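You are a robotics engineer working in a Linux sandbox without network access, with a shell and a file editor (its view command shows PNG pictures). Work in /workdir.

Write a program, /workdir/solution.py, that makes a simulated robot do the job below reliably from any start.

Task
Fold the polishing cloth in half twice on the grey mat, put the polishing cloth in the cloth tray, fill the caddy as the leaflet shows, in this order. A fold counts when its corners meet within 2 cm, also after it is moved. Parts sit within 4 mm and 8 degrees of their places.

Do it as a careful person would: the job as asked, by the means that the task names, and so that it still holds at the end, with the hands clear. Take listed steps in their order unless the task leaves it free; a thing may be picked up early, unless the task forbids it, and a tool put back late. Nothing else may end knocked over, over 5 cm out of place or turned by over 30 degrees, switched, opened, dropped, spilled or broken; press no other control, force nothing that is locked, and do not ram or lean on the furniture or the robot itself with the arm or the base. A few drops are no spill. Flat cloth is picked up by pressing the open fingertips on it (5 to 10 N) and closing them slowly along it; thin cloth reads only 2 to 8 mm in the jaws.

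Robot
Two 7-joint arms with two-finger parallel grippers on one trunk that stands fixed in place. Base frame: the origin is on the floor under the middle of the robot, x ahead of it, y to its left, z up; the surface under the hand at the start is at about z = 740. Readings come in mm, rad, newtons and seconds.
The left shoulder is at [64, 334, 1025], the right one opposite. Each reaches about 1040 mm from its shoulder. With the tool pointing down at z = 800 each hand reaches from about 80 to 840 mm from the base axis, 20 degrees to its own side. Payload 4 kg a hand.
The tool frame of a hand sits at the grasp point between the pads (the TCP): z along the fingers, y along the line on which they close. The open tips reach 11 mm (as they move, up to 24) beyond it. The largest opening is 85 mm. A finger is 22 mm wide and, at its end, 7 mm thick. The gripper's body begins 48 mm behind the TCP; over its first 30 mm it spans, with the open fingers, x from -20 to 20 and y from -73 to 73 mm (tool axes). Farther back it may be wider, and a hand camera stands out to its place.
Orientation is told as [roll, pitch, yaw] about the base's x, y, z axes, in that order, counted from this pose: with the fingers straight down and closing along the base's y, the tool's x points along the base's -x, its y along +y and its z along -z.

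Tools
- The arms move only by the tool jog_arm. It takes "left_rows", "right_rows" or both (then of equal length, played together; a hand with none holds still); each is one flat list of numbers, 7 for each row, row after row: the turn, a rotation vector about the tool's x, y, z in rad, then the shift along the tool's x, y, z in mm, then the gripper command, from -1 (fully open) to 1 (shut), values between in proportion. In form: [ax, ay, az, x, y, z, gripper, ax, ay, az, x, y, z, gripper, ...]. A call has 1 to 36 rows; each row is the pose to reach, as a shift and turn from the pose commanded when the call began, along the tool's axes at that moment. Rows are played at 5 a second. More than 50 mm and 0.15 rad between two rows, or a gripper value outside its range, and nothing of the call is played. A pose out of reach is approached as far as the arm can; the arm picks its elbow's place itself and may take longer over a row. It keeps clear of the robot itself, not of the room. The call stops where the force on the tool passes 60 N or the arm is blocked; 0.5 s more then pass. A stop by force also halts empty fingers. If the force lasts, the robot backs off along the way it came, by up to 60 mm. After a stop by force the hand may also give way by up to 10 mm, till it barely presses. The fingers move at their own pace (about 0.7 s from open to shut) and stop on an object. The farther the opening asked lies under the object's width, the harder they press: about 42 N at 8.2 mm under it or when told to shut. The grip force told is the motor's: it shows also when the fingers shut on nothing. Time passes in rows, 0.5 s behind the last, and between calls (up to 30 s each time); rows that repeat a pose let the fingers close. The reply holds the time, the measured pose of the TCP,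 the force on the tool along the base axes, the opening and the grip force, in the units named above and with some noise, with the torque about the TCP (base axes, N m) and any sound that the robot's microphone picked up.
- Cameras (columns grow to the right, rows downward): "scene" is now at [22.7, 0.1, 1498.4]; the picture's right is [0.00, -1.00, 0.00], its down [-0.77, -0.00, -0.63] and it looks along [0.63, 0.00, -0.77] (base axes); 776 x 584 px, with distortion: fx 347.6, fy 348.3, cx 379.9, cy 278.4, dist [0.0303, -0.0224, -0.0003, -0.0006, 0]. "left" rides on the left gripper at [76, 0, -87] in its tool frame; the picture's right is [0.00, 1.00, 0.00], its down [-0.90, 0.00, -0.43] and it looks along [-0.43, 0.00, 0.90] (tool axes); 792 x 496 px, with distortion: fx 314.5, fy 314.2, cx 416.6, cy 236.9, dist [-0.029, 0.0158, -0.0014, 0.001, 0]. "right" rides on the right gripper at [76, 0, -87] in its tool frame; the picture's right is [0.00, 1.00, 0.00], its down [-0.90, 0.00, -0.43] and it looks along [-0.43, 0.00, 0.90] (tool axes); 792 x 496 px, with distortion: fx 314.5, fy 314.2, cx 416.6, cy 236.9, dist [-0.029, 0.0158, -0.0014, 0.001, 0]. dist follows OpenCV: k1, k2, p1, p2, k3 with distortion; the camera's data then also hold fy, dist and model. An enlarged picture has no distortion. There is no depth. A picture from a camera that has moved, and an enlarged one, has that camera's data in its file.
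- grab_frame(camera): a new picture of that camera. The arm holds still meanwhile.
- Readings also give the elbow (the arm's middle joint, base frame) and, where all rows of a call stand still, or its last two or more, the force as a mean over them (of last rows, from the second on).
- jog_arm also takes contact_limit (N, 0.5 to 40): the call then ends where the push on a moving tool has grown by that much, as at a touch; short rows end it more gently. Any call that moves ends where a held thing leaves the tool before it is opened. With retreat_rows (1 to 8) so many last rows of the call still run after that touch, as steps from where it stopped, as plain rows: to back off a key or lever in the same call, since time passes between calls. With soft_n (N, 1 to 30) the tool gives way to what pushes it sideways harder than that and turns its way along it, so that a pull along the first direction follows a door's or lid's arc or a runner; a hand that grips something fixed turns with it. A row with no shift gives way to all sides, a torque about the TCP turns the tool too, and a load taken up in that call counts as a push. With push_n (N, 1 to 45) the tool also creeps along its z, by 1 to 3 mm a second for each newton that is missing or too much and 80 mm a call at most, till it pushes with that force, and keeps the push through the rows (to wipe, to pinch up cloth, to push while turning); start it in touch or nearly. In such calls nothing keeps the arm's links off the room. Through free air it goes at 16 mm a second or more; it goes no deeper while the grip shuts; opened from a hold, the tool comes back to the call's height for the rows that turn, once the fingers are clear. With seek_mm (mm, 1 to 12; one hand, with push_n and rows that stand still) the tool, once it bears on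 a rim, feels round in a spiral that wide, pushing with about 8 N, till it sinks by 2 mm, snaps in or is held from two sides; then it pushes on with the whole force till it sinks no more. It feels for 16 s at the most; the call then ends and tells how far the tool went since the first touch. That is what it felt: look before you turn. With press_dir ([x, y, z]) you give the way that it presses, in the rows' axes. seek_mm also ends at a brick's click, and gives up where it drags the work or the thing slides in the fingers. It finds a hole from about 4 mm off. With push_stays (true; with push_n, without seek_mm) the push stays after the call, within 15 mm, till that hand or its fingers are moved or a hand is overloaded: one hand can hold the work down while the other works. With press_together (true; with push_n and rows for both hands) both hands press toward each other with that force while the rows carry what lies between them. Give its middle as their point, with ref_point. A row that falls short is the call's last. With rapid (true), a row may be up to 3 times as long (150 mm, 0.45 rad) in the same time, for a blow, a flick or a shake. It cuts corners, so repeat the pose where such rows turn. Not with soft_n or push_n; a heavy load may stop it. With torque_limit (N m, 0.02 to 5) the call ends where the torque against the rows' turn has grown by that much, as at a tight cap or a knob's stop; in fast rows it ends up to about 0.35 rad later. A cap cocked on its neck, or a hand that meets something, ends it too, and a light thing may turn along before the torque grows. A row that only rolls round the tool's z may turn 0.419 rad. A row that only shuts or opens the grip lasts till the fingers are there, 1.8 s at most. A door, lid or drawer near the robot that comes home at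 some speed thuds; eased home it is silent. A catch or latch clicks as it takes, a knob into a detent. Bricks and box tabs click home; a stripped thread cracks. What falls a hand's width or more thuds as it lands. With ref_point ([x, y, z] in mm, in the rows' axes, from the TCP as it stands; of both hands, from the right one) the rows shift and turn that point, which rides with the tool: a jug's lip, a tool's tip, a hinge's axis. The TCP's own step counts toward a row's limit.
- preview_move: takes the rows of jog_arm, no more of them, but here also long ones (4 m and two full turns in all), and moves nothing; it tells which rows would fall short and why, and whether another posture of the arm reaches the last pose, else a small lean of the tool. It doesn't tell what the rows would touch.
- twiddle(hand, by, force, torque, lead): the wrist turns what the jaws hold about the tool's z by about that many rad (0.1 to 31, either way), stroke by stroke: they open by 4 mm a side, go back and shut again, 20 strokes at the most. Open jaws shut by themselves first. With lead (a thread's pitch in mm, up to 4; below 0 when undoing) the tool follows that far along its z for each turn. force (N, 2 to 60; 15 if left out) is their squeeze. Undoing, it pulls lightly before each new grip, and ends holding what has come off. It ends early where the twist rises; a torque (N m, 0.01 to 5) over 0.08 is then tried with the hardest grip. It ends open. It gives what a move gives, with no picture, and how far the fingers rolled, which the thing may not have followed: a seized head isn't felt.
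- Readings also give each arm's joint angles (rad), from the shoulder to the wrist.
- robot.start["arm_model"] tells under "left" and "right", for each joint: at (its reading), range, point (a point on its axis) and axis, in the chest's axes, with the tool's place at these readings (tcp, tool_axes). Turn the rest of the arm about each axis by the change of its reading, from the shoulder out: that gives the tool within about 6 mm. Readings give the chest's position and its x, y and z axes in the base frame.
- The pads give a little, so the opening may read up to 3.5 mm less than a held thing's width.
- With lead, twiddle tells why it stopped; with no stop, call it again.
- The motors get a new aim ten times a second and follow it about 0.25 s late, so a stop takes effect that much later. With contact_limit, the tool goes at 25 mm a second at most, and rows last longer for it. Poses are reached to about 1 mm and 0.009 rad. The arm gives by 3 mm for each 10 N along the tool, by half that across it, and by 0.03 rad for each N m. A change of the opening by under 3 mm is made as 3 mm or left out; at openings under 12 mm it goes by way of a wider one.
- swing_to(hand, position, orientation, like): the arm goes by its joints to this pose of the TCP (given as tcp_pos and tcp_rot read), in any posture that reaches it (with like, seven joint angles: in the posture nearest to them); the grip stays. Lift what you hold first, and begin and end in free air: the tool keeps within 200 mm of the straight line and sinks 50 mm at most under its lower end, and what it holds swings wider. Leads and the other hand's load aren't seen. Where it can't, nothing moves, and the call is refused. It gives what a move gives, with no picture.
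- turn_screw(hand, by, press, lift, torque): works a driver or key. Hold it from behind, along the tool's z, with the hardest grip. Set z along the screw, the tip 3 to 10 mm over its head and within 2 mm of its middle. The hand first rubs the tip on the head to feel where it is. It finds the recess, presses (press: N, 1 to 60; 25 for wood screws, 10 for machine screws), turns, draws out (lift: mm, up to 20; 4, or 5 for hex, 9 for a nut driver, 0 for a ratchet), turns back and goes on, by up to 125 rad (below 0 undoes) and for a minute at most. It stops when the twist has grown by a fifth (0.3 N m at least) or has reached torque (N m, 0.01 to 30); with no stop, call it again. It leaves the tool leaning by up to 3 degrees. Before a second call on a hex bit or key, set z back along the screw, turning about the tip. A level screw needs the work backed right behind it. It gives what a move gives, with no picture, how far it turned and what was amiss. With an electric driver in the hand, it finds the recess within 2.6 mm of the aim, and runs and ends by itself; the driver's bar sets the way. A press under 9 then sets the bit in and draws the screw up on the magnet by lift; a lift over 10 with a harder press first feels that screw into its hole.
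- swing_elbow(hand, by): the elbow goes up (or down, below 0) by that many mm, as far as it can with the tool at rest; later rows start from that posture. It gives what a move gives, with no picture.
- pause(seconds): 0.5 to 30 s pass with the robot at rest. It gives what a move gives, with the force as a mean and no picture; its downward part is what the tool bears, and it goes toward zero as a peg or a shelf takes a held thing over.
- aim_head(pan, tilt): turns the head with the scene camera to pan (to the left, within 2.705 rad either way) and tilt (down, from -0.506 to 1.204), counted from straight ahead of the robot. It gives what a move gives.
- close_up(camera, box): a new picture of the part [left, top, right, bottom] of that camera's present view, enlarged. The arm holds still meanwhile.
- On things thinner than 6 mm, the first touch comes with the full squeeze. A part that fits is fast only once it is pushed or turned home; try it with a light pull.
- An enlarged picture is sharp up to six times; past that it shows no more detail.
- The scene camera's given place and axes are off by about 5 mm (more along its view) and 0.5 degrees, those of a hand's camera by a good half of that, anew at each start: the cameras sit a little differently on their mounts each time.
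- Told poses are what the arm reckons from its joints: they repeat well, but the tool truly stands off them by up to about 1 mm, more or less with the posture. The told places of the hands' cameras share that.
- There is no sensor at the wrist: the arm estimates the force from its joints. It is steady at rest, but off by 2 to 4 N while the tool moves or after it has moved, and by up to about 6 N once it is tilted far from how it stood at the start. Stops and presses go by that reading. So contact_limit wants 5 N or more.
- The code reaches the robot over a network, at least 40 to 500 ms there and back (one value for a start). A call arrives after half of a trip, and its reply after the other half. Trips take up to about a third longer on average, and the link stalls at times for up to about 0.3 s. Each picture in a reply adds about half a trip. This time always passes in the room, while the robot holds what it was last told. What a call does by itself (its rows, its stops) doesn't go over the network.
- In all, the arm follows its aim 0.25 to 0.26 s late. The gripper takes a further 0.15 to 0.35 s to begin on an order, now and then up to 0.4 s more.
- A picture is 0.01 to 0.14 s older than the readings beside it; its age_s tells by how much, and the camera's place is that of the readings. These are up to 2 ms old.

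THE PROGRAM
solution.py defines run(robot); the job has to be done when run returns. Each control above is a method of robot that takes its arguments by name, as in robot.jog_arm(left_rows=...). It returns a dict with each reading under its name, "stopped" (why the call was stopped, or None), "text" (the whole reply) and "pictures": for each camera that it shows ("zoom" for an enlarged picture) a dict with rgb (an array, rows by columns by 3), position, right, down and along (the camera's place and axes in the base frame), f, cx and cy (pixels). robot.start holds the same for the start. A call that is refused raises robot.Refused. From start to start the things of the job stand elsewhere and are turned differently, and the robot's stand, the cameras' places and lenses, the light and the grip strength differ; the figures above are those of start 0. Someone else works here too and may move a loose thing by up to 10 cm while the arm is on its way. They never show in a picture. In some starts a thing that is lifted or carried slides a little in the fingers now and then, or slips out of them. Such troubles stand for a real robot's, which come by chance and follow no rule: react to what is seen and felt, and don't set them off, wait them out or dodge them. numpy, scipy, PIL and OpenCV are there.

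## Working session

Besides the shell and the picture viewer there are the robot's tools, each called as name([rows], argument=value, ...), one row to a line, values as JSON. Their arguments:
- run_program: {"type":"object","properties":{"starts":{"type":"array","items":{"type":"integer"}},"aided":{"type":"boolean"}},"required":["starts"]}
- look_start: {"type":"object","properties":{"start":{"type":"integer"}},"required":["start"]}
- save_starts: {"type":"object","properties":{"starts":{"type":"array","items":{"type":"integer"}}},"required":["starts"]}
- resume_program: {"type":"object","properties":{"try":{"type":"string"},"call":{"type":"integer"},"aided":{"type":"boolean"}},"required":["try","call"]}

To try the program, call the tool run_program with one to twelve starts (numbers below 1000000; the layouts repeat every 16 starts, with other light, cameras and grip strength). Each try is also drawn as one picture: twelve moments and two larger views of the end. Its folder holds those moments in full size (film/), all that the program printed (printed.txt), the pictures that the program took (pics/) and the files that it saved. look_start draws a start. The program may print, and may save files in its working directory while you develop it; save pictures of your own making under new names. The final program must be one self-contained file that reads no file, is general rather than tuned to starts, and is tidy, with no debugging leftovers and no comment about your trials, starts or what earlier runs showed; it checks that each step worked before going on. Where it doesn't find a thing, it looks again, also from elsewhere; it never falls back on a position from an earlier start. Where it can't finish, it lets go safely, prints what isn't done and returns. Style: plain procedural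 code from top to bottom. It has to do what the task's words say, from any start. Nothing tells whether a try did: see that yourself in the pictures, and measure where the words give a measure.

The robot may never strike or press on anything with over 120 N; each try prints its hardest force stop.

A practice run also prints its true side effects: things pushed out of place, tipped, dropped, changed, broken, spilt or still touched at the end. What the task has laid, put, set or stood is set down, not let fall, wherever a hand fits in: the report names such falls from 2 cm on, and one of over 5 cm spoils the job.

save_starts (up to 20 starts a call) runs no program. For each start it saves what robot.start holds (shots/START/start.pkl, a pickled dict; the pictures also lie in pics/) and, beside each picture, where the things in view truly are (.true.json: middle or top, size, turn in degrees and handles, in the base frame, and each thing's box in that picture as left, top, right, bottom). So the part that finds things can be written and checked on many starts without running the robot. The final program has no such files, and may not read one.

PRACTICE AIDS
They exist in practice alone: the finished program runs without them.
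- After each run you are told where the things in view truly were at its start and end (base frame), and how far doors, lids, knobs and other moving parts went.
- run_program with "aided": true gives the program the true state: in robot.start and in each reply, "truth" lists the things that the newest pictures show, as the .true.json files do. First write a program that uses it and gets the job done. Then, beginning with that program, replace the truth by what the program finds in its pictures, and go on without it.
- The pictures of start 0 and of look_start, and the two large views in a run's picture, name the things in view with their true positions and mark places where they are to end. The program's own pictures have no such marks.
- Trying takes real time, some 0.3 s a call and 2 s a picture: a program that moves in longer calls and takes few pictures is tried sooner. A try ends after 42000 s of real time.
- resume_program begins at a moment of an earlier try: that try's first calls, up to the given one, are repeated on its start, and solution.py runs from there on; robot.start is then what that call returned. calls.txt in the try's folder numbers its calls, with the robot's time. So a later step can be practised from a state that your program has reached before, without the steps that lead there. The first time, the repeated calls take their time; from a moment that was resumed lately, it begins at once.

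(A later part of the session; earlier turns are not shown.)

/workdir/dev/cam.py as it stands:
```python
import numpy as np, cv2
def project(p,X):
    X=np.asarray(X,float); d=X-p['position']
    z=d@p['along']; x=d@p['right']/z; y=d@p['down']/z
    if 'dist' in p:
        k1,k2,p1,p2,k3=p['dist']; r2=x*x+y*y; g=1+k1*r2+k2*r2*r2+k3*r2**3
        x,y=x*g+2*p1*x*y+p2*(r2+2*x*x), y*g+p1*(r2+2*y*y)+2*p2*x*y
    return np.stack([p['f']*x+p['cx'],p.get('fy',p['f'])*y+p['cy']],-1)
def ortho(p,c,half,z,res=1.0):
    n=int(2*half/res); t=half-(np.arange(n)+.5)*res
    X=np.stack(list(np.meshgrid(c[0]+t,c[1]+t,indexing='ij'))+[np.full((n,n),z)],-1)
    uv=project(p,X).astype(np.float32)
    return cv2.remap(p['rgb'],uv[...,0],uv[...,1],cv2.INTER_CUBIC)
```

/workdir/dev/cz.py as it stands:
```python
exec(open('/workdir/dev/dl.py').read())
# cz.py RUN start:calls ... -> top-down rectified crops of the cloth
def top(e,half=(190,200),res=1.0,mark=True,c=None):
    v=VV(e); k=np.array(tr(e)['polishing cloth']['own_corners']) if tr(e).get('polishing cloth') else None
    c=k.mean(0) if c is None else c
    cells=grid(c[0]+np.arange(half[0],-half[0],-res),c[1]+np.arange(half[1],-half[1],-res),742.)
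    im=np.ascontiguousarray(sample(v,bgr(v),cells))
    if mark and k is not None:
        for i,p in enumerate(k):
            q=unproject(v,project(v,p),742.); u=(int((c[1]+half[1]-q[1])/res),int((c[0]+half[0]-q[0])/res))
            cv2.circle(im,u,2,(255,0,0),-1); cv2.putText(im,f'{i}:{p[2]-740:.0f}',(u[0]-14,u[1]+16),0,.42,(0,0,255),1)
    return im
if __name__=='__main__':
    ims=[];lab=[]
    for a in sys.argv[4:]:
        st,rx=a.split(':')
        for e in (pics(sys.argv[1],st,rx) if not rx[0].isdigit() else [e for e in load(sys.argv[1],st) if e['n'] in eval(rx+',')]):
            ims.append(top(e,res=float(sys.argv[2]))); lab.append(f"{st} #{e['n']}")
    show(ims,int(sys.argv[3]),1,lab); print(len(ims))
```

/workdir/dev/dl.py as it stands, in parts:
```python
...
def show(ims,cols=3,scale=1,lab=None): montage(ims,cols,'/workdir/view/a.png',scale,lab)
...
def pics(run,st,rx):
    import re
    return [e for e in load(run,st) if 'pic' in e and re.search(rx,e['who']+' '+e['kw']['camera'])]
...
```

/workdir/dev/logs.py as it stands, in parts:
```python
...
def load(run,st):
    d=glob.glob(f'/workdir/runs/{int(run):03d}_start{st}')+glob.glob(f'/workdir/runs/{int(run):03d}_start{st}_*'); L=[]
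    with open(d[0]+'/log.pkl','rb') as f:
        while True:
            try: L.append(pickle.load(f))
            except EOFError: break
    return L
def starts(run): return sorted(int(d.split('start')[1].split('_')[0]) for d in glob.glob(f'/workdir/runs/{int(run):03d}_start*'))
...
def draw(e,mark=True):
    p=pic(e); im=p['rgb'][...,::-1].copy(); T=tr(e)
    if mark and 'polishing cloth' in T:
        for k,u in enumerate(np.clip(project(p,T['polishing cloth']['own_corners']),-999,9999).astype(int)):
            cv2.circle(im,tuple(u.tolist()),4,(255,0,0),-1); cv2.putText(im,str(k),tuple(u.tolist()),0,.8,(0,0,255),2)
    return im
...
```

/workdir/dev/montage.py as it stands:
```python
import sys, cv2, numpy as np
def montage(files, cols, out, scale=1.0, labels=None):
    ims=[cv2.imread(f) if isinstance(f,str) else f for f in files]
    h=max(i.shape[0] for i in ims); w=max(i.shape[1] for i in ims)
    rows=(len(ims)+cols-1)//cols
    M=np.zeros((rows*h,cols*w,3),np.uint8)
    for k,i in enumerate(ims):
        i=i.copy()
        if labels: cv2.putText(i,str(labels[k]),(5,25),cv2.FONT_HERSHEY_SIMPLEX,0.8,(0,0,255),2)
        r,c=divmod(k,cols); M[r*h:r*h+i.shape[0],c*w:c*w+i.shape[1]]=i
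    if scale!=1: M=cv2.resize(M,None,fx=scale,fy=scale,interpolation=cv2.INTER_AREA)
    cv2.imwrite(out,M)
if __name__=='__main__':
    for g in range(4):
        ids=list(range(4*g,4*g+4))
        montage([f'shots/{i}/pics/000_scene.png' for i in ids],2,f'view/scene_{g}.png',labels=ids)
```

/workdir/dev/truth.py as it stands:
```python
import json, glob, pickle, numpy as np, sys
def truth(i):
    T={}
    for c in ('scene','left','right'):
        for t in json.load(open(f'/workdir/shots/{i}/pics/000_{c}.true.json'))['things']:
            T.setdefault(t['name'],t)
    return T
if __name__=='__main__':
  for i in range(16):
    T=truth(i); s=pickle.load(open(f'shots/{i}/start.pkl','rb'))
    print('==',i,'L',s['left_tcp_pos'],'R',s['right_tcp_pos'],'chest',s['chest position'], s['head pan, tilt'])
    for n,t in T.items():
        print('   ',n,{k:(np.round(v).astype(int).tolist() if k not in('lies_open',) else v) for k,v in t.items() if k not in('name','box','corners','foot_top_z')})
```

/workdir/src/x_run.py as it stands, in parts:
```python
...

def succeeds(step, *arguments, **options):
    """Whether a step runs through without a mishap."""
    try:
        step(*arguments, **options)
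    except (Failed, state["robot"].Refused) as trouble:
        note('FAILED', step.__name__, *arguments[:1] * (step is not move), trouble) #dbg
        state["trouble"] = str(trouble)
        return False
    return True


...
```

run_program(starts=[320,340,353,376,387,413,426,441,459,478,486,498], aided=true)

```text
start 320: the program ran to its end; ended at 220 s after 96 calls; force stops 0; side effects: cl cloth is still touched; picture: runs/016_start320/film.png
truly, at the start (base frame, mm): polishing cloth middle [626.0, -17.0, 757.0], its own corners [[721.0, -24.0, 747.0], [672.0, -97.0, 741.0], [537.0, -4.0, 741.0], [664.0, 80.0, 741.0]], 26% lying open; grey mat top [748.0, -35.0, 740.0], turned -90.0 degrees; tray top [618.0, 300.0, 744.0], turned -90.0 degrees; four-hole caddy middle [623.0, -223.0, 754.0], turned 147.0 degrees; cleaner bottle middle [901.0, -445.0, 796.0], turned 73.0 degrees; dust blower middle [618.0, -462.0, 804.0], turned 132.0 degrees; swab tube middle [542.0, -399.0, 782.0], turned 159.0 degrees; lens brush middle [465.0, -322.0, 748.0], turned 77.0 degrees
truly, at the end (base frame, mm): polishing cloth middle [692.0, -1.0, 753.0], its own corners [[680.0, -182.0, 790.0], [716.0, -31.0, 750.0], [677.0, 172.0, 778.0], [612.0, -1.0, 750.0]], 27% lying open; grey mat top [748.0, -35.0, 740.0], turned -90.0 degrees; tray top [618.0, 300.0, 744.0], turned -90.0 degrees; four-hole caddy middle [623.0, -223.0, 754.0], turned 147.0 degrees; cleaner bottle middle [901.0, -445.0, 796.0], turned 73.0 degrees; dust blower middle [618.0, -462.0, 804.0], turned 132.0 degrees; swab tube middle [542.0, -399.0, 782.0], turned 159.0 degrees; lens brush middle [465.0, -322.0, 748.0], turned 77.0 degrees; cloth tray middle [618.0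, 300.0, 751.0], turned -90.0 degrees; caddy leaflet middle [927.0, -130.0, 873.0], turned -87.0 degrees; scrap tray middle [688.0, 530.0, 754.0], turned -90.0 degrees
olution.py", line 1513, in experiment
    attempt(first, v, tries=2); attempt(mend, v, tries=1); attempt(second, v, tries=1); attempt(third, v, tries=1)
    ~~~~~~~^^^^^^^^^^^^^^^^^^^
  File "solution.py", line 1421, in attempt
    succeeds(free_hands)
    ~~~~~~~~^^^^^^^^^^^^
  File "solution.py", line 1379, in succeeds
    step(*arguments, **options)
    ~~~~^^^^^^^^^^^^^^^^^^^^^^^
  File "solution.py", line 1408, in free_hands
    succeeds(move, ways, step=20, contact_limit=10)
    ~~~~~~~~^^^^^^^^^^^^^^^^^^^^^^^^^^^^^^^^^^^^^^^
TypeError: succeeds() got multiple values for argument 'step'

start 340: the program ran to its end; ended at 261 s after 122 calls; force stops 0; side effects: cl cloth is still touched; picture: runs/016_start340/film.png
truly, at the start (base frame, mm): polishing cloth middle [616.0, -192.0, 761.0], its own corners [[698.0, -164.0, 752.0], [664.0, -240.0, 741.0], [502.0, -212.0, 741.0], [618.0, -86.0, 741.0]], 24% lying open; grey mat top [798.0, -135.0, 740.0], turned -90.0 degrees; tray top [668.0, 200.0, 744.0], turned -90.0 degrees; four-hole caddy middle [624.0, -451.0, 754.0], turned 1.0 degrees; cleaner bottle middle [797.0, -432.0, 796.0], turned -145.0 degrees; dust blower middle [705.0, -439.0, 804.0], turned -94.0 degrees; swab tube middle [510.0, -555.0, 782.0], turned -35.0 degrees; lens brush middle [530.0, -341.0, 748.0], turned 62.0 degrees
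truly, at the end (base frame, mm): polishing cloth middle [743.0, -19.0, 759.0], its own corners [[717.0, 83.0, 784.0], [698.0, 1.0, 753.0], [691.0, -101.0, 766.0], [727.0, -59.0, 741.0]], 19% lying open; grey mat top [798.0, -135.0, 740.0], turned -90.0 degrees; tray top [668.0, 200.0, 744.0], turned -90.0 degrees; four-hole caddy middle [624.0, -451.0, 754.0], turned 1.0 degrees; cleaner bottle middle [797.0, -432.0, 796.0], turned -145.0 degrees; dust blower middle [705.0, -439.0, 804.0], turned -94.0 degrees; swab tube middle [510.0, -555.0, 782.0], turned -35.0 degrees; lens brush middle [515.0, -358.0, 748.0], turned 90.0 degrees; cloth tray middle [668.0, 200.0, 751.0], turned -90.0 degrees; caddy leaflet middle [953.0, -140.0, 873.0], turned -89.0 degrees; scrap tray middle [738.0, 430.0, 754.0], turned -90.0 degrees
olution.py", line 1513, in experiment
    attempt(first, v, tries=2); attempt(mend, v, tries=1); attempt(second, v, tries=1); attempt(third, v, tries=1)
    ~~~~~~~^^^^^^^^^^^^^^^^^^^
  File "solution.py", line 1421, in attempt
    succeeds(free_hands)
    ~~~~~~~~^^^^^^^^^^^^
  File "solution.py", line 1379, in succeeds
    step(*arguments, **options)
    ~~~~^^^^^^^^^^^^^^^^^^^^^^^
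  File "solution.py", line 1408, in free_hands
    succeeds(move, ways, step=20, contact_limit=10)
    ~~~~~~~~^^^^^^^^^^^^^^^^^^^^^^^^^^^^^^^^^^^^^^^
TypeError: succeeds() got multiple values for argument 'step'

start 353: the program ran to its end; ended at 280 s after 141 calls; force stops 0; side effects: none; picture: runs/016_start353/film.png
truly, at the start (base frame, mm): polishing cloth middle [484.0, -39.0, 759.0], its own corners [[577.0, -45.0, 747.0], [541.0, -118.0, 747.0], [396.0, -44.0, 741.0], [453.0, 78.0, 741.0]], 27% lying open; grey mat top [648.0, -35.0, 740.0], turned -90.0 degrees; tray top [518.0, 300.0, 744.0], turned -90.0 degrees; four-hole caddy middle [572.0, -216.0, 754.0], turned -157.0 degrees; cleaner bottle middle [709.0, -330.0, 796.0], turned 71.0 degrees; dust blower middle [333.0, -321.0, 804.0], turned 41.0 degrees; swab tube middle [501.0, -363.0, 782.0], turned 31.0 degrees; lens brush middle [415.0, -286.0, 748.0], turned 94.0 degrees; caddy leaflet middle [819.0, -48.0, 873.0], turned -109.0 degrees; cloth tray middle [518.0, 300.0, 751.0], turned -90.0 degrees
truly, at the end (base frame, mm): polishing cloth middle [439.0, 11.0, 743.0], its own corners [[377.0, 168.0, 741.0], [374.0, 165.0, 754.0], [360.0, -142.0, 748.0], [363.0, -143.0, 741.0]], 50% lying open; grey mat top [648.0, -35.0, 740.0], turned -90.0 degrees; tray top [519.0, 305.0, 744.0], turned -90.0 degrees; four-hole caddy middle [604.0, -214.0, 754.0], turned -157.0 degrees; cleaner bottle middle [709.0, -330.0, 796.0], turned 71.0 degrees; dust blower middle [333.0, -321.0, 804.0], turned 41.0 degrees; swab tube middle [501.0, -363.0, 782.0], turned 31.0 degrees; lens brush middle [415.0, -286.0, 748.0], turned 94.0 degrees; cloth tray middle [519.0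, 305.0, 751.0], turned -90.0 degrees; caddy leaflet middle [819.0, -48.0, 873.0], turned -109.0 degrees; scrap tray middle [588.0, 530.0, 754.0], turned -90.0 degrees
gave up cloth a finger met something on its way to the cloth

start 376: the program ran to its end; ended at 340 s after 149 calls; force stops 0; side effects: cl cloth is still touched; picture: runs/016_start376/film.png
truly, at the start (base frame, mm): polishing cloth middle [412.0, -35.0, 760.0], its own corners [[500.0, -40.0, 747.0], [452.0, -116.0, 741.0], [325.0, -32.0, 741.0], [425.0, 73.0, 741.0]], 24% lying open; grey mat top [598.0, -85.0, 740.0], turned -90.0 degrees; tray top [468.0, 250.0, 744.0], turned -90.0 degrees; four-hole caddy middle [412.0, -268.0, 754.0], turned 171.0 degrees; cleaner bottle middle [476.0, -525.0, 796.0], turned -143.0 degrees; dust blower middle [633.0, -353.0, 804.0], turned -52.0 degrees; swab tube middle [603.0, -209.0, 782.0], turned 22.0 degrees; lens brush middle [318.0, -409.0, 748.0], turned 84.0 degrees; cloth tray middle [468.0, 250.0, 751.0], turned -90.0 degrees; caddy leaflet middle [789.0, -287.0, 873.0], turned -89.0 degrees
truly, at the end (base frame, mm): polishing cloth middle [553.0, -114.0, 769.0], its own corners [[451.0, 11.0, 747.0], [474.0, -224.0, 773.0], [526.0, -142.0, 742.0], [684.0, -48.0, 755.0]], 35% lying open; grey mat top [598.0, -85.0, 740.0], turned -90.0 degrees; tray top [468.0, 250.0, 744.0], turned -90.0 degrees; four-hole caddy middle [412.0, -338.0, 754.0], turned 172.0 degrees; cleaner bottle middle [476.0, -525.0, 796.0], turned -143.0 degrees; dust blower middle [633.0, -353.0, 804.0], turned -52.0 degrees; swab tube middle [535.0, -343.0, 782.0], turned 24.0 degrees; lens brush middle [318.0, -409.0, 748.0],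 turned 84.0 degrees; cloth tray middle [468.0, 250.0, 751.0], turned -90.0 degrees; caddy leaflet middle [789.0, -287.0, 873.0], turned -89.0 degrees
olution.py", line 1513, in experiment
    attempt(first, v, tries=2); attempt(mend, v, tries=1); attempt(second, v, tries=1); attempt(third, v, tries=1)
    ~~~~~~~^^^^^^^^^^^^^^^^^^^
  File "solution.py", line 1421, in attempt
    succeeds(free_hands)
    ~~~~~~~~^^^^^^^^^^^^
  File "solution.py", line 1379, in succeeds
    step(*arguments, **options)
    ~~~~^^^^^^^^^^^^^^^^^^^^^^^
  File "solution.py", line 1408, in free_hands
    succeeds(move, ways, step=20, contact_limit=10)
    ~~~~~~~~^^^^^^^^^^^^^^^^^^^^^^^^^^^^^^^^^^^^^^^
TypeError: succeeds() got multiple values for argument 'step'

start 387: the program ran to its end; ended at 141 s after 56 calls; force stops 0; side effects: cl cloth is still touched; picture: runs/016_start387/film.png
truly, at the start (base frame, mm): polishing cloth middle [644.0, -39.0, 760.0], its own corners [[731.0, -46.0, 746.0], [662.0, -112.0, 741.0], [558.0, -4.0, 741.0], [709.0, 45.0, 743.0]], 24% lying open; grey mat top [748.0, -35.0, 740.0], turned -90.0 degrees; tray top [618.0, 300.0, 744.0], turned -90.0 degrees; four-hole caddy middle [679.0, -294.0, 754.0], turned -92.0 degrees; cleaner bottle middle [596.0, -136.0, 796.0], turned -25.0 degrees; dust blower middle [868.0, -440.0, 804.0], turned 87.0 degrees; swab tube middle [712.0, -376.0, 782.0], turned -160.0 degrees; lens brush middle [493.0, -279.0, 748.0], turned 68.0 degrees; cloth tray middle [618.0, 300.0, 751.0], turned -90.0 degrees
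truly, at the end (base frame, mm): polishing cloth middle [617.0, 14.0, 776.0], its own corners [[539.0, -77.0, 741.0], [537.0, 141.0, 743.0], [692.0, 18.0, 741.0], [594.0, -137.0, 870.0]], 37% lying open; grey mat top [748.0, -35.0, 740.0], turned -90.0 degrees; tray top [618.0, 300.0, 744.0], turned -90.0 degrees; four-hole caddy middle [679.0, -294.0, 754.0], turned -92.0 degrees; cleaner bottle middle [545.0, -373.0, 796.0], turned -25.0 degrees; dust blower middle [868.0, -440.0, 804.0], turned 87.0 degrees; swab tube middle [712.0, -376.0, 782.0], turned -160.0 degrees; lens brush middle [493.0, -279.0, 748.0], turned 68.0 degrees; cloth tray middle [618.0, 300.0, 751.0], turned -90.0 degrees; caddy leaflet middle [904.0, -100.0, 873.0], turned -88.0 degrees; scrap tray middle [688.0, 530.0, 754.0], turned -90.0 degrees
olution.py", line 1513, in experiment
    attempt(first, v, tries=2); attempt(mend, v, tries=1); attempt(second, v, tries=1); attempt(third, v, tries=1)
    ~~~~~~~^^^^^^^^^^^^^^^^^^^
  File "solution.py", line 1421, in attempt
    succeeds(free_hands)
    ~~~~~~~~^^^^^^^^^^^^
  File "solution.py", line 1379, in succeeds
    step(*arguments, **options)
    ~~~~^^^^^^^^^^^^^^^^^^^^^^^
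  File "solution.py", line 1408, in free_hands
    succeeds(move, ways, step=20, contact_limit=10)
    ~~~~~~~~^^^^^^^^^^^^^^^^^^^^^^^^^^^^^^^^^^^^^^^
TypeError: succeeds() got multiple values for argument 'step'

start 413: the program ran to its end; ended at 270 s after 123 calls; force stops 0; side effects: none; picture: runs/016_start413/film.png
truly, at the start (base frame, mm): polishing cloth middle [519.0, -161.0, 759.0], its own corners [[606.0, -150.0, 752.0], [581.0, -222.0, 742.0], [439.0, -176.0, 741.0], [517.0, -57.0, 742.0]], 24% lying open; grey mat top [698.0, -135.0, 740.0], turned -90.0 degrees; tray top [568.0, 200.0, 744.0], turned -90.0 degrees; four-hole caddy middle [618.0, -433.0, 754.0], turned -78.0 degrees; cleaner bottle middle [652.0, -546.0, 796.0], turned 134.0 degrees; dust blower middle [486.0, -547.0, 804.0], turned -171.0 degrees; swab tube middle [551.0, -285.0, 782.0], turned -48.0 degrees; lens brush middle [405.0, -412.0, 748.0], turned 71.0 degrees; cloth tray middle [568.0, 200.0, 751.0], turned -90.0 degrees
truly, at the end (base frame, mm): polishing cloth middle [535.0, -99.0, 747.0], its own corners [[686.0, -242.0, 746.0], [657.0, 40.0, 752.0], [407.0, 59.0, 741.0], [415.0, -203.0, 749.0]], 84% lying open; grey mat top [698.0, -135.0, 740.0], turned -90.0 degrees; tray top [686.0, -201.0, 744.0], turned -176.0 degrees; four-hole caddy middle [618.0, -433.0, 754.0], turned -78.0 degrees; cleaner bottle middle [652.0, -546.0, 796.0], turned 134.0 degrees; dust blower middle [486.0, -547.0, 804.0], turned -171.0 degrees; swab tube middle [494.0, -375.0, 782.0], turned -48.0 degrees; lens brush middle [405.0, -412.0, 748.0], turned 71.0 degrees; scrap tray middle [638.0, 430.0, 754.0], turned -90.0 degrees; new thumb stick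 middle [595.0, 612.0, 766.0], turned -90.0 degrees; game controller middle [574.0, 635.0, 751.0], turned -90.0 degrees; stick retainer middle [595.0, 635.0, 757.0], turned -90.0 degrees; controller faceplate middle [598.0, 635.0, 761.0], turned -90.0 degrees; new thumb stick middle [595.0, 658.0, 766.0], turned -90.0 degrees
gave up cloth the tray is not to be seen

start 426: the program ran to its end; ended at 319 s after 154 calls; force stops 0; side effects: none; picture: runs/016_start426/film.png
truly, at the start (base frame, mm): polishing cloth middle [512.0, 8.0, 758.0], its own corners [[602.0, 45.0, 748.0], [571.0, -37.0, 741.0], [412.0, -29.0, 741.0], [503.0, 107.0, 745.0]], 27% lying open; grey mat top [698.0, -35.0, 740.0], turned -90.0 degrees; tray top [568.0, 300.0, 744.0], turned -90.0 degrees; four-hole caddy middle [621.0, -320.0, 754.0], turned -100.0 degrees; cleaner bottle middle [534.0, -412.0, 796.0], turned 64.0 degrees; dust blower middle [741.0, -466.0, 804.0], turned -146.0 degrees; swab tube middle [559.0, -151.0, 782.0], turned 5.0 degrees; lens brush middle [467.0, -383.0, 748.0], turned 84.0 degrees; cloth tray middle [568.0, 300.0, 751.0], turned -90.0 degrees
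truly, at the end (base frame, mm): polishing cloth middle [487.0, 49.0, 749.0], its own corners [[391.0, 30.0, 748.0], [432.0, -38.0, 751.0], [422.0, -39.0, 742.0], [407.0, -1.0, 745.0]], 28% lying open; grey mat top [698.0, -35.0, 740.0], turned -90.0 degrees; tray top [568.0, 300.0, 744.0], turned -90.0 degrees; four-hole caddy middle [621.0, -320.0, 754.0], turned -100.0 degrees; cleaner bottle middle [534.0, -412.0, 796.0], turned 64.0 degrees; dust blower middle [741.0, -466.0, 804.0], turned -146.0 degrees; swab tube middle [393.0, -276.0, 782.0], turned 5.0 degrees; lens brush middle [467.0, -383.0, 748.0], turned 84.0 degrees; cloth tray middle [568.0, 300.0, 751.0], turned -90.0 degrees; scrap tray middle [638.0, 530.0, 754.0], turned -90.0 degrees
gave up cloth bad fold 2

start 441: the program ran to its end; ended at 310 s after 160 calls; force stops 0; side effects: none; picture: runs/016_start441/film.png
truly, at the start (base frame, mm): polishing cloth middle [455.0, 22.0, 759.0], its own corners [[541.0, 63.0, 747.0], [518.0, -21.0, 741.0], [366.0, -10.0, 741.0], [432.0, 128.0, 745.0]], 27% lying open; grey mat top [648.0, -35.0, 740.0], turned -90.0 degrees; tray top [518.0, 300.0, 744.0], turned -90.0 degrees; four-hole caddy middle [509.0, -289.0, 754.0], turned 20.0 degrees; cleaner bottle middle [670.0, -252.0, 796.0], turned 63.0 degrees; dust blower middle [672.0, -358.0, 804.0], turned -29.0 degrees; swab tube middle [361.0, -166.0, 782.0], turned 105.0 degrees; lens brush middle [385.0, -339.0, 748.0], turned 96.0 degrees; cloth tray middle [518.0, 300.0, 751.0], turned -90.0 degrees
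truly, at the end (base frame, mm): polishing cloth middle [466.0, 37.0, 747.0], its own corners [[416.0, 122.0, 742.0], [416.0, 122.0, 744.0], [368.0, 88.0, 750.0], [426.0, 127.0, 744.0]], 29% lying open; grey mat top [648.0, -35.0, 740.0], turned -90.0 degrees; tray top [518.0, 300.0, 744.0], turned -90.0 degrees; four-hole caddy middle [509.0, -289.0, 754.0], turned 20.0 degrees; cleaner bottle middle [607.0, -295.0, 796.0], turned 63.0 degrees; dust blower middle [672.0, -358.0, 804.0], turned -29.0 degrees; swab tube middle [447.0, -354.0, 782.0], turned 105.0 degrees; lens brush middle [385.0, -339.0, 748.0], turned 96.0 degrees; cloth tray middle [518.0, 300.0, 751.0], turned -90.0 degrees; scrap tray middle [588.0, 530.0, 754.0], turned -90.0 degrees
gave up cloth bad fold 2

start 459: the program ran to its end; ended at 217 s after 86 calls; force stops 0; side effects: cl cloth is still touched; picture: runs/016_start459/film.png
truly, at the start (base frame, mm): polishing cloth middle [580.0, -143.0, 759.0], its own corners [[667.0, -138.0, 748.0], [622.0, -206.0, 741.0], [493.0, -136.0, 741.0], [590.0, -27.0, 741.0]], 23% lying open; grey mat top [748.0, -85.0, 740.0], turned -90.0 degrees; tray top [618.0, 250.0, 744.0], turned -90.0 degrees; four-hole caddy middle [676.0, -361.0, 754.0], turned 83.0 degrees; cleaner bottle middle [447.0, -476.0, 796.0], turned 16.0 degrees; dust blower middle [660.0, -467.0, 804.0], turned 33.0 degrees; swab tube middle [569.0, -499.0, 782.0], turned -175.0 degrees; lens brush middle [504.0, -390.0, 748.0], turned 84.0 degrees
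truly, at the end (base frame, mm): polishing cloth middle [579.0, -59.0, 777.0], its own corners [[560.0, 27.0, 753.0], [655.0, -40.0, 774.0], [597.0, -189.0, 861.0], [552.0, 24.0, 753.0]], 33% lying open; grey mat top [748.0, -85.0, 740.0], turned -90.0 degrees; tray top [618.0, 250.0, 744.0], turned -90.0 degrees; four-hole caddy middle [676.0, -361.0, 754.0], turned 83.0 degrees; cleaner bottle middle [447.0, -476.0, 796.0], turned 16.0 degrees; dust blower middle [660.0, -467.0, 804.0], turned 33.0 degrees; swab tube middle [569.0, -499.0, 782.0], turned -175.0 degrees; lens brush middle [504.0, -390.0, 748.0], turned 84.0 degrees; cloth tray middle [618.0, 250.0, 751.0], turned -90.0 degrees; caddy leaflet middle [969.0, -109.0, 873.0], turned -92.0 degrees
olution.py", line 1513, in experiment
    attempt(first, v, tries=2); attempt(mend, v, tries=1); attempt(second, v, tries=1); attempt(third, v, tries=1)
    ~~~~~~~^^^^^^^^^^^^^^^^^^^
  File "solution.py", line 1421, in attempt
    succeeds(free_hands)
    ~~~~~~~~^^^^^^^^^^^^
  File "solution.py", line 1379, in succeeds
    step(*arguments, **options)
    ~~~~^^^^^^^^^^^^^^^^^^^^^^^
  File "solution.py", line 1408, in free_hands
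    succeeds(move, ways, step=20, contact_limit=10)
    ~~~~~~~~^^^^^^^^^^^^^^^^^^^^^^^^^^^^^^^^^^^^^^^
TypeError: succeeds() got multiple values for argument 'step'

start 478: the program ran to its end; ended at 125 s after 53 calls; force stops 0; side effects: cl cloth is still touched; picture: runs/016_start478/film.png
truly, at the start (base frame, mm): polishing cloth middle [563.0, -33.0, 759.0], its own corners [[649.0, -15.0, 743.0], [618.0, -108.0, 742.0], [484.0, -33.0, 741.0], [527.0, 88.0, 741.0]], 28% lying open; grey mat top [698.0, -85.0, 740.0], turned -90.0 degrees; tray top [568.0, 250.0, 744.0], turned -90.0 degrees; four-hole caddy middle [666.0, -342.0, 754.0], turned 112.0 degrees; cleaner bottle middle [579.0, -507.0, 796.0], turned 113.0 degrees; dust blower middle [503.0, -362.0, 804.0], turned 32.0 degrees; swab tube middle [458.0, -501.0, 782.0], turned 83.0 degrees; lens brush middle [427.0, -301.0, 748.0], turned 107.0 degrees
truly, at the end (base frame, mm): polishing cloth middle [553.0, -68.0, 771.0], its own corners [[464.0, -112.0, 774.0], [527.0, 40.0, 884.0], [650.0, -55.0, 774.0], [538.0, -115.0, 741.0]], 34% lying open; grey mat top [698.0, -85.0, 740.0], turned -90.0 degrees; tray top [568.0, 250.0, 744.0], turned -90.0 degrees; four-hole caddy middle [666.0, -342.0, 754.0], turned 112.0 degrees; cleaner bottle middle [579.0, -507.0, 796.0], turned 113.0 degrees; dust blower middle [503.0, -362.0, 804.0], turned 32.0 degrees; swab tube middle [458.0, -501.0, 782.0], turned 83.0 degrees; lens brush middle [427.0, -301.0, 748.0], turned 107.0 degrees; cloth tray middle [568.0, 250.0, 751.0], turned -90.0 degrees; caddy leaflet middle [912.0, -235.0, 873.0], turned -88.0 degrees
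olution.py", line 1513, in experiment
    attempt(first, v, tries=2); attempt(mend, v, tries=1); attempt(second, v, tries=1); attempt(third, v, tries=1)
    ~~~~~~~^^^^^^^^^^^^^^^^^^^
  File "solution.py", line 1421, in attempt
    succeeds(free_hands)
    ~~~~~~~~^^^^^^^^^^^^
  File "solution.py", line 1379, in succeeds
    step(*arguments, **options)
    ~~~~^^^^^^^^^^^^^^^^^^^^^^^
  File "solution.py", line 1408, in free_hands
    succeeds(move, ways, step=20, contact_limit=10)
    ~~~~~~~~^^^^^^^^^^^^^^^^^^^^^^^^^^^^^^^^^^^^^^^
TypeError: succeeds() got multiple values for argument 'step'

start 486: the program ran to its end; ended at 405 s after 179 calls; force stops 0; side effects: cl cloth is still touched; picture: runs/016_start486/film.png
truly, at the start (base frame, mm): polishing cloth middle [527.0, -50.0, 759.0], its own corners [[617.0, -13.0, 744.0], [589.0, -94.0, 741.0], [423.0, -75.0, 741.0], [511.0, 58.0, 742.0]], 27% lying open; grey mat top [648.0, -35.0, 740.0], turned -90.0 degrees; tray top [518.0, 300.0, 744.0], turned -90.0 degrees; four-hole caddy middle [543.0, -305.0, 754.0], turned -98.0 degrees; cleaner bottle middle [731.0, -423.0, 796.0], turned 19.0 degrees; dust blower middle [376.0, -82.0, 804.0], turned -70.0 degrees; swab tube middle [631.0, -100.0, 782.0], turned -140.0 degrees; lens brush middle [364.0, -304.0, 748.0], turned 113.0 degrees; cloth tray middle [518.0, 300.0, 751.0], turned -90.0 degrees
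truly, at the end (base frame, mm): polishing cloth middle [504.0, -39.0, 775.0], its own corners [[376.0, -138.0, 748.0], [498.0, -84.0, 821.0], [547.0, -6.0, 780.0], [430.0, 105.0, 742.0]], 39% lying open; grey mat top [648.0, -35.0, 740.0], turned -90.0 degrees; tray top [518.0, 300.0, 744.0], turned -90.0 degrees; four-hole caddy middle [543.0, -305.0, 754.0], turned -98.0 degrees; cleaner bottle middle [731.0, -423.0, 796.0], turned 19.0 degrees; dust blower middle [460.0, -411.0, 804.0], turned -130.0 degrees; swab tube middle [683.0, -372.0, 782.0], turned -140.0 degrees; lens brush middle [364.0, -304.0, 748.0], turned 113.0 degrees; cloth tray middle [518.0, 300.0, 751.0], turned -90.0 degrees; caddy leaflet middle [838.0, -124.0, 873.0], turned -102.0 degrees
olution.py", line 1513, in experiment
    attempt(first, v, tries=2); attempt(mend, v, tries=1); attempt(second, v, tries=1); attempt(third, v, tries=1)
    ~~~~~~~^^^^^^^^^^^^^^^^^^^
  File "solution.py", line 1421, in attempt
    succeeds(free_hands)
    ~~~~~~~~^^^^^^^^^^^^
  File "solution.py", line 1379, in succeeds
    step(*arguments, **options)
    ~~~~^^^^^^^^^^^^^^^^^^^^^^^
  File "solution.py", line 1408, in free_hands
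    succeeds(move, ways, step=20, contact_limit=10)
    ~~~~~~~~^^^^^^^^^^^^^^^^^^^^^^^^^^^^^^^^^^^^^^^
TypeError: succeeds() got multiple values for argument 'step'

start 498: the program ran to its end; ended at 252 s after 108 calls; force stops 0; side effects: cl cloth is still touched; picture: runs/016_start498/film.png
truly, at the start (base frame, mm): polishing cloth middle [443.0, 14.0, 758.0], its own corners [[539.0, 14.0, 746.0], [496.0, -63.0, 741.0], [356.0, 20.0, 741.0], [477.0, 101.0, 745.0]], 26% lying open; grey mat top [648.0, -35.0, 740.0], turned -90.0 degrees; tray top [518.0, 300.0, 744.0], turned -90.0 degrees; four-hole caddy middle [623.0, -372.0, 754.0], turned -38.0 degrees; cleaner bottle middle [471.0, -281.0, 796.0], turned 3.0 degrees; dust blower middle [493.0, -416.0, 804.0], turned 100.0 degrees; swab tube middle [567.0, -108.0, 782.0], turned -90.0 degrees; lens brush middle [423.0, -219.0, 748.0], turned 91.0 degrees; caddy leaflet middle [827.0, -75.0, 873.0], turned -89.0 degrees; cloth tray middle [518.0, 300.0, 751.0], turned -90.0 degrees
truly, at the end (base frame, mm): polishing cloth middle [564.0, -2.0, 773.0], its own corners [[515.0, 151.0, 849.0], [543.0, -33.0, 749.0], [653.0, -189.0, 744.0], [457.0, -10.0, 745.0]], 38% lying open; grey mat top [648.0, -35.0, 740.0], turned -90.0 degrees; tray top [518.0, 300.0, 744.0], turned -90.0 degrees; four-hole caddy middle [623.0, -372.0, 754.0], turned -38.0 degrees; cleaner bottle middle [471.0, -281.0, 796.0], turned 3.0 degrees; dust blower middle [493.0, -416.0, 804.0], turned 100.0 degrees; swab tube middle [564.0, -292.0, 782.0], turned -90.0 degrees; lens brush middle [402.0, -213.0, 748.0], turned 0.0 degrees; cloth tray middle [518.0, 300.0, 751.0], turned -90.0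 degrees; caddy leaflet middle [827.0, -75.0, 873.0], turned -89.0 degrees; scrap tray middle [588.0, 530.0, 754.0], turned -90.0 degrees
olution.py", line 1513, in experiment
    attempt(first, v, tries=2); attempt(mend, v, tries=1); attempt(second, v, tries=1); attempt(third, v, tries=1)
    ~~~~~~~^^^^^^^^^^^^^^^^^^^
  File "solution.py", line 1421, in attempt
    succeeds(free_hands)
    ~~~~~~~~^^^^^^^^^^^^
  File "solution.py", line 1379, in succeeds
    step(*arguments, **options)
    ~~~~^^^^^^^^^^^^^^^^^^^^^^^
  File "solution.py", line 1408, in free_hands
    succeeds(move, ways, step=20, contact_limit=10)
    ~~~~~~~~^^^^^^^^^^^^^^^^^^^^^^^^^^^^^^^^^^^^^^^
TypeError: succeeds() got multiple values for argument 'step'
```

```bash
cd /workdir; sed -i 's/def succeeds(step, \*arguments, \*\*options):/def succeeds(step, \/, *arguments, **options):/' src/x_run.py; for s in 320 340 353 376 387 413 426 441 459 478 486 498; do echo "== $s"; grep -E '^(W |FAILED|REFUSED|taut|edge|E1|heap|tip|K (fold2|laid2|hang2))' runs/016_start$s/out.txt | sed -E 's/^taut ([0-9]+)\.[0-9]+ ([0-9]+).*/taut\1>\2/; s/^edge .* (\[[^ ]*\])$/e\1/; s/^heap.*/heap/; s/^tip (.)[a-z]* \[([^,]*),([^,]*),0\] .* /\1(\2,\3)/; s/^W . /W/; s/0 / /g' | cut -c1-130 | tr '\n' ';'; echo; done
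```

```text
== 320
heap;W3.20;r(118,-40)78;W2.90;taut237>262;e[100,22,75];l(125,2)78;W8.30;taut168>202;e[18,4,30];r(65,-73)78;W1.30;taut203>272;e[12,26,28];l(154,95)78;W1.90;taut229>351;e[11,29,106];r(77,15)78;W3.20;taut203>232;e[46,57,49];r(64,-130)78;W7.70;taut280>359;e[64,47,3];r(167,-3)78;W1.90;FAILED first  the cloth won't lie flat;
== 340
heap;W9.90;r(71,54)78;W3.20;taut154>163;e[18,6,45];r(68,-12)32;W0.00;r(77,-9)40;W2.10;taut154>245;e[8,20,9];r(150,106)32;W2.30;taut75>89;e[4,31,61];r(112,-90)32;W2.80;taut157>248;e[20,43,23];r(166,91)32;W2.30;taut70>105;e[2,19,67];r(103,-91)32;W8.70;taut169>277;e[30,19,18];r(167,93)32;W2.80;FAILED first 1 the cloth won't lie flat;
== 353
heap;W5.90;r(98,100)78;W4.80;taut125>160;e[15,11,38];r(157,25)78;W3.10;taut70>95;e[11,70,68];r(138,-52)78;W10.90;taut134>138;e[23,29,70];l(54,-53)78;W2.50;taut148>182;e[2,5,41];r(4,-56)78;W2.00;taut225>301;e[22,10,144];l(73,13)78;W2.00;taut203>223;e[10,2,9];e[10,2,8];W2.8 2.00;e[4.4,2.81,5.72];E1 [-2,-5,13] [-8,5,10];E1 [-7,-4,13] [-9,4,8];E1 [-4,-2,13] [-3,1,7];e[10,4,0];FAILED second 2 a finger met something on its way to the cloth;
== 376
heap;W5.90;r(63,17)78;W2.00;taut187>209;e[15,6,80];l(75,16)32;W2.30;taut192>252;e[5,16,44];r(20,84)32;W0.00;r(25,95)40;W1.70;taut193>241;e[21,10,78];l(-25,-87)32;W2.00;taut244>277;e[21,13,37];r(-20,7)32;W3.30;taut270>374;e[5,16,23];l(65,27)78;W7.90;FAILED first 3 the cloth slipped;
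== 387
heap;W2.90;r(30,96)78;W1.90;taut134>163;e[8,2,30];l(82,147)78;W5.10;FAILED first 4 the cloth slipped;
== 413
heap;W7.60;r(148,123)78;W7.60;taut125>138;e[63,64,149];l(127,31)32;W3.20;taut138>188;e[5,20,40];r(20,81)32;W1.60;taut198>224;e[15,1,82];l(-14,-56)32;W2.00;taut239>269;e[5,9,1];e[5,9,1];W0.0 2.40;e[0,22,10];W0.0 2.80;e[2,19,37];W0.0 2.00;e[2,25,16];W0.0 2.80;FAILED first 5 the cloth's corners won't lie flat;FAILED first 5 the tray is not to be seen;
== 426
heap;W8.00;r(35,82)78;W3.10;taut139>123;e[15,25,106];l(135,43)78;W7.30;taut136>214;e[23,48,10];r(90,-151)78;W2.40;taut265>322;e[1,15,26];l(133,28)78;W2.80;taut191>217;e[19,7,23];e[22,12,23];W0.0 12.20;e[19,17,32];W2.4 11.20;e[2,8,6];e[3,8,6];W2.1 2.40;e[2.4,4.53,3.17];E1 [4,-2,2] [4,11,6];E1 [-3,-1,0] [4,12,9];E1 [-8,-11,0] [6,5,10];e[10,5,3];W2.80;W3.10;K hang2 [[3,-95,80],[19,-136,76],[14,-135,69],[7,-94,55]] 194.00;K laid2 [[-12,36,7],[22,-31,11],[12,-32,1],[2,4,7]] 40.00;K fold2 [[-11,36,8],[30,-32,11],[20,-33,2],[5,5,5]] 33.0 79;FAILED second 6 bad fold 2;
== 441
heap;W10.10;r(114,78)78;W6.10;taut140>143;e[23,25,39];r(152,-7)32;W3.10;taut109>159;e[9,81,4];l(160,75)32;W2.70;taut167>210;e[5,7,6];e[5,15,4];W2.3 3.10;e[18,11,5];e[21,12,5];W2.7 2.30;e[4.54,3.04,1];e[4.77,3.59,1.09];W2.3 2.10;e[3.3,4.15,1.39];E1 [-7,-13,0] [4,-6,1];E1 [-17,-8,0] [-3,-8,0];E1 [-10,-7,0] [-4,-1,0];e[7,5,2];W3.60;W3.10;K hang2 [[32,143,332],[32,144,331],[-3,130,48],[53,178,27]] 346.00;K laid2 [[32,-102,78],[32,-101,77],[-2,95,10],[60,134,10]] 92.00;K fold2 [[46,129,2],[46,129,4],[-2,95,10],[56,134,4]] 27.0 70;FAILED second 7 bad fold 2;
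== 459
heap;W4.00;r(125,99)78;W4.90;taut139>136;e[32,8,82];l(116,26)78;W6.80;taut132>145;e[22,24,93];r(59,40)78;W1.60;taut142>174;e[17,4,85];l(51,-48)78;W1.30;taut159>171;e[12,19,34];r(2,75)78;W6.50;taut196>227;e[18,9,69];l(32,-57)78;W1.60;FAILED first 8 the cloth slipped;
== 478
heap;W4.10;r(97,84)78;W8.40;taut133>178;e[16,4,75];l(97,1)32;W2.40;taut154>222;e[2,15,69];r(39,87)32;W1.60;FAILED first 9 the cloth slipped;
== 486
heap;W7.20;r(80,87)78;W3.60;taut131>134;e[27,22,19];e[28,22,16];W6.1 1.40;e[4,2,12];e[2,2,13];W0.0 2.50;e[1,19,14];W0.0 2.50;e[1,17,17];W0.0 2.50;FAILED first 1 the cloth's corners won't lie flat;heap;W4.00;r(39,62)78;W2.90;taut155>153;e[235,34,82];r(162,13)78;W10.80;taut76>104;e[13,19,25];l(108,103)78;W8.30;taut162>254;e[4,8,5];l(86,55)78;W6.10;taut202>249;e[27,12,74];r(124,-5)78;W7.60;taut143>171;e[12,3,27];l(30,-10)78;W7.20;FAILED first 1 the cloth slipped;
== 498
heap;W4.00;r(61,64)78;W8.20;taut150>156;e[21,10,80];r(149,-37)32;W3.60;taut137>219;e[20,14,102];r(146,-15)32;W3.30;taut143>225;e[47,7,58];l(174,107)32;W3.30;taut226>331;e[9,24,34];r(70,18)78;W6.90;FAILED first 11 the cloth slipped;
```

```bash
cd /workdir
python3 - <<'E'
import sys; sys.argv=['x']
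exec(open('/workdir/dev/cz.py').read().split("if __name__")[0])
ims=[];lab=[]
for st in starts(16):
    e=pics(16,st,'take_heap')[0]
    ims.append(top(e,(140,140),0.75)); lab.append(f"{st%16} #{e['n']}")
show(ims,4,1,lab)
E
```

```text
(no output)
```

View /workdir/view/a.png

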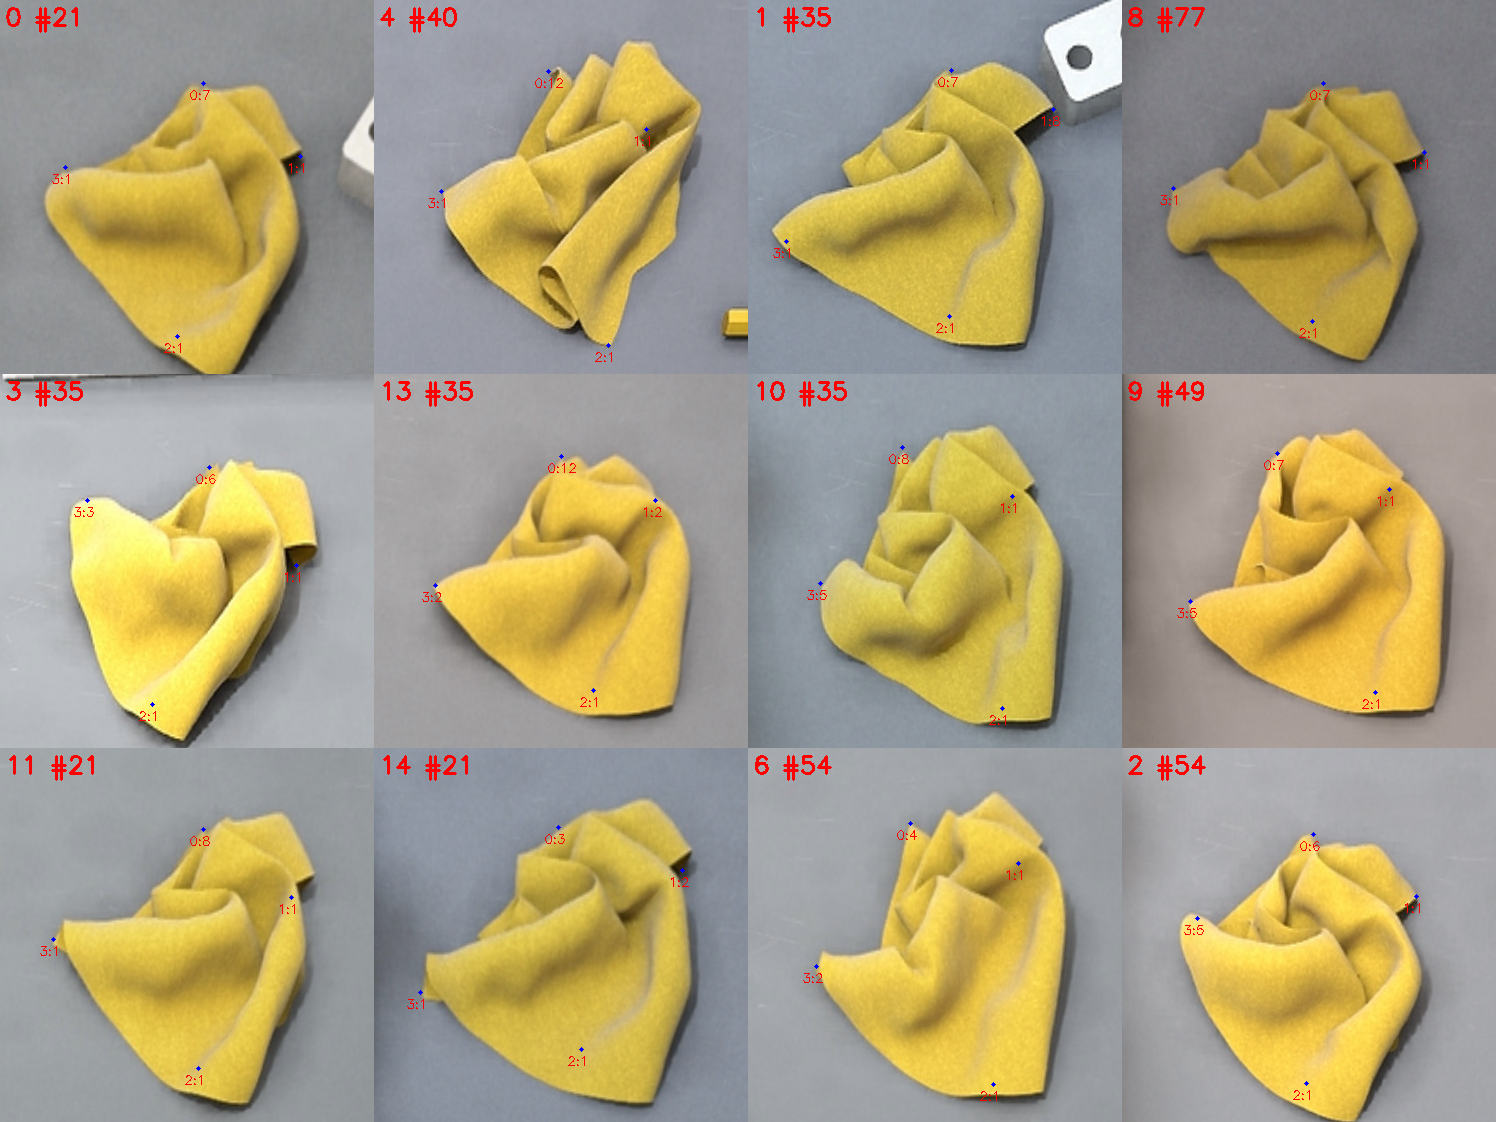

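```bash
cd /workdir; grep -n -B12 'FAILED second' runs/016_start353/out.txt | cut -c1-260 | tail -9; python3 - <<'E'
exec(open('/workdir/dev/dl.py').read())
from logs import draw
ims=[];lab=[]
for st in (426,441):
    P=[e for e in load(16,st) if 'pic' in e and e['kw']['camera']=='scene']
    for e in P[-6:-5]+P[-4:]:
        im=draw(e); h,w=im.shape[:2]; ims.append(im[20:h-20,70:w-70]); lab.append(f"{st} #{e['n']} {e['who'][:20]}")
show(ims,5,0.55,lab)
E
```

```text
240-#137 [273 3437] close corner_shots<mend<succeeds right
241-K stroked [[7,176,1],[3,174,14],[-10,-134,8],[-7,-135,1]] 20.00 311
242-E1 [-4,-2,13] [-3,1,7]
243-#138 [273 3439] close cloth_outline<s_fold<second scene
244-truth [[7,176,1],[3,174,14],[-10,-134,8],[-7,-135,1]]
245-edge [-2,178,0] [-9,-138,0] [10,4,0]
246-#139 [276 3448] jog_a pinch<s_fold<second |l [518.6,160.6,785.5] F[-1,0,0] w52.1 e[327,221,1331] j0.85 
247-#140 [278 3470] jog_a pinch<s_fold<second |l [528.4,167.8,778.6] F[0,2,6] w54.0 e[329,217,1328] j0.85 stopped in row 6 (left hand): the force on the tool changed by as much as was asked; the commanded pose now lies on the row's line,as far along as the too
248:FAILED second 2 a finger met something on its way to the cloth
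```

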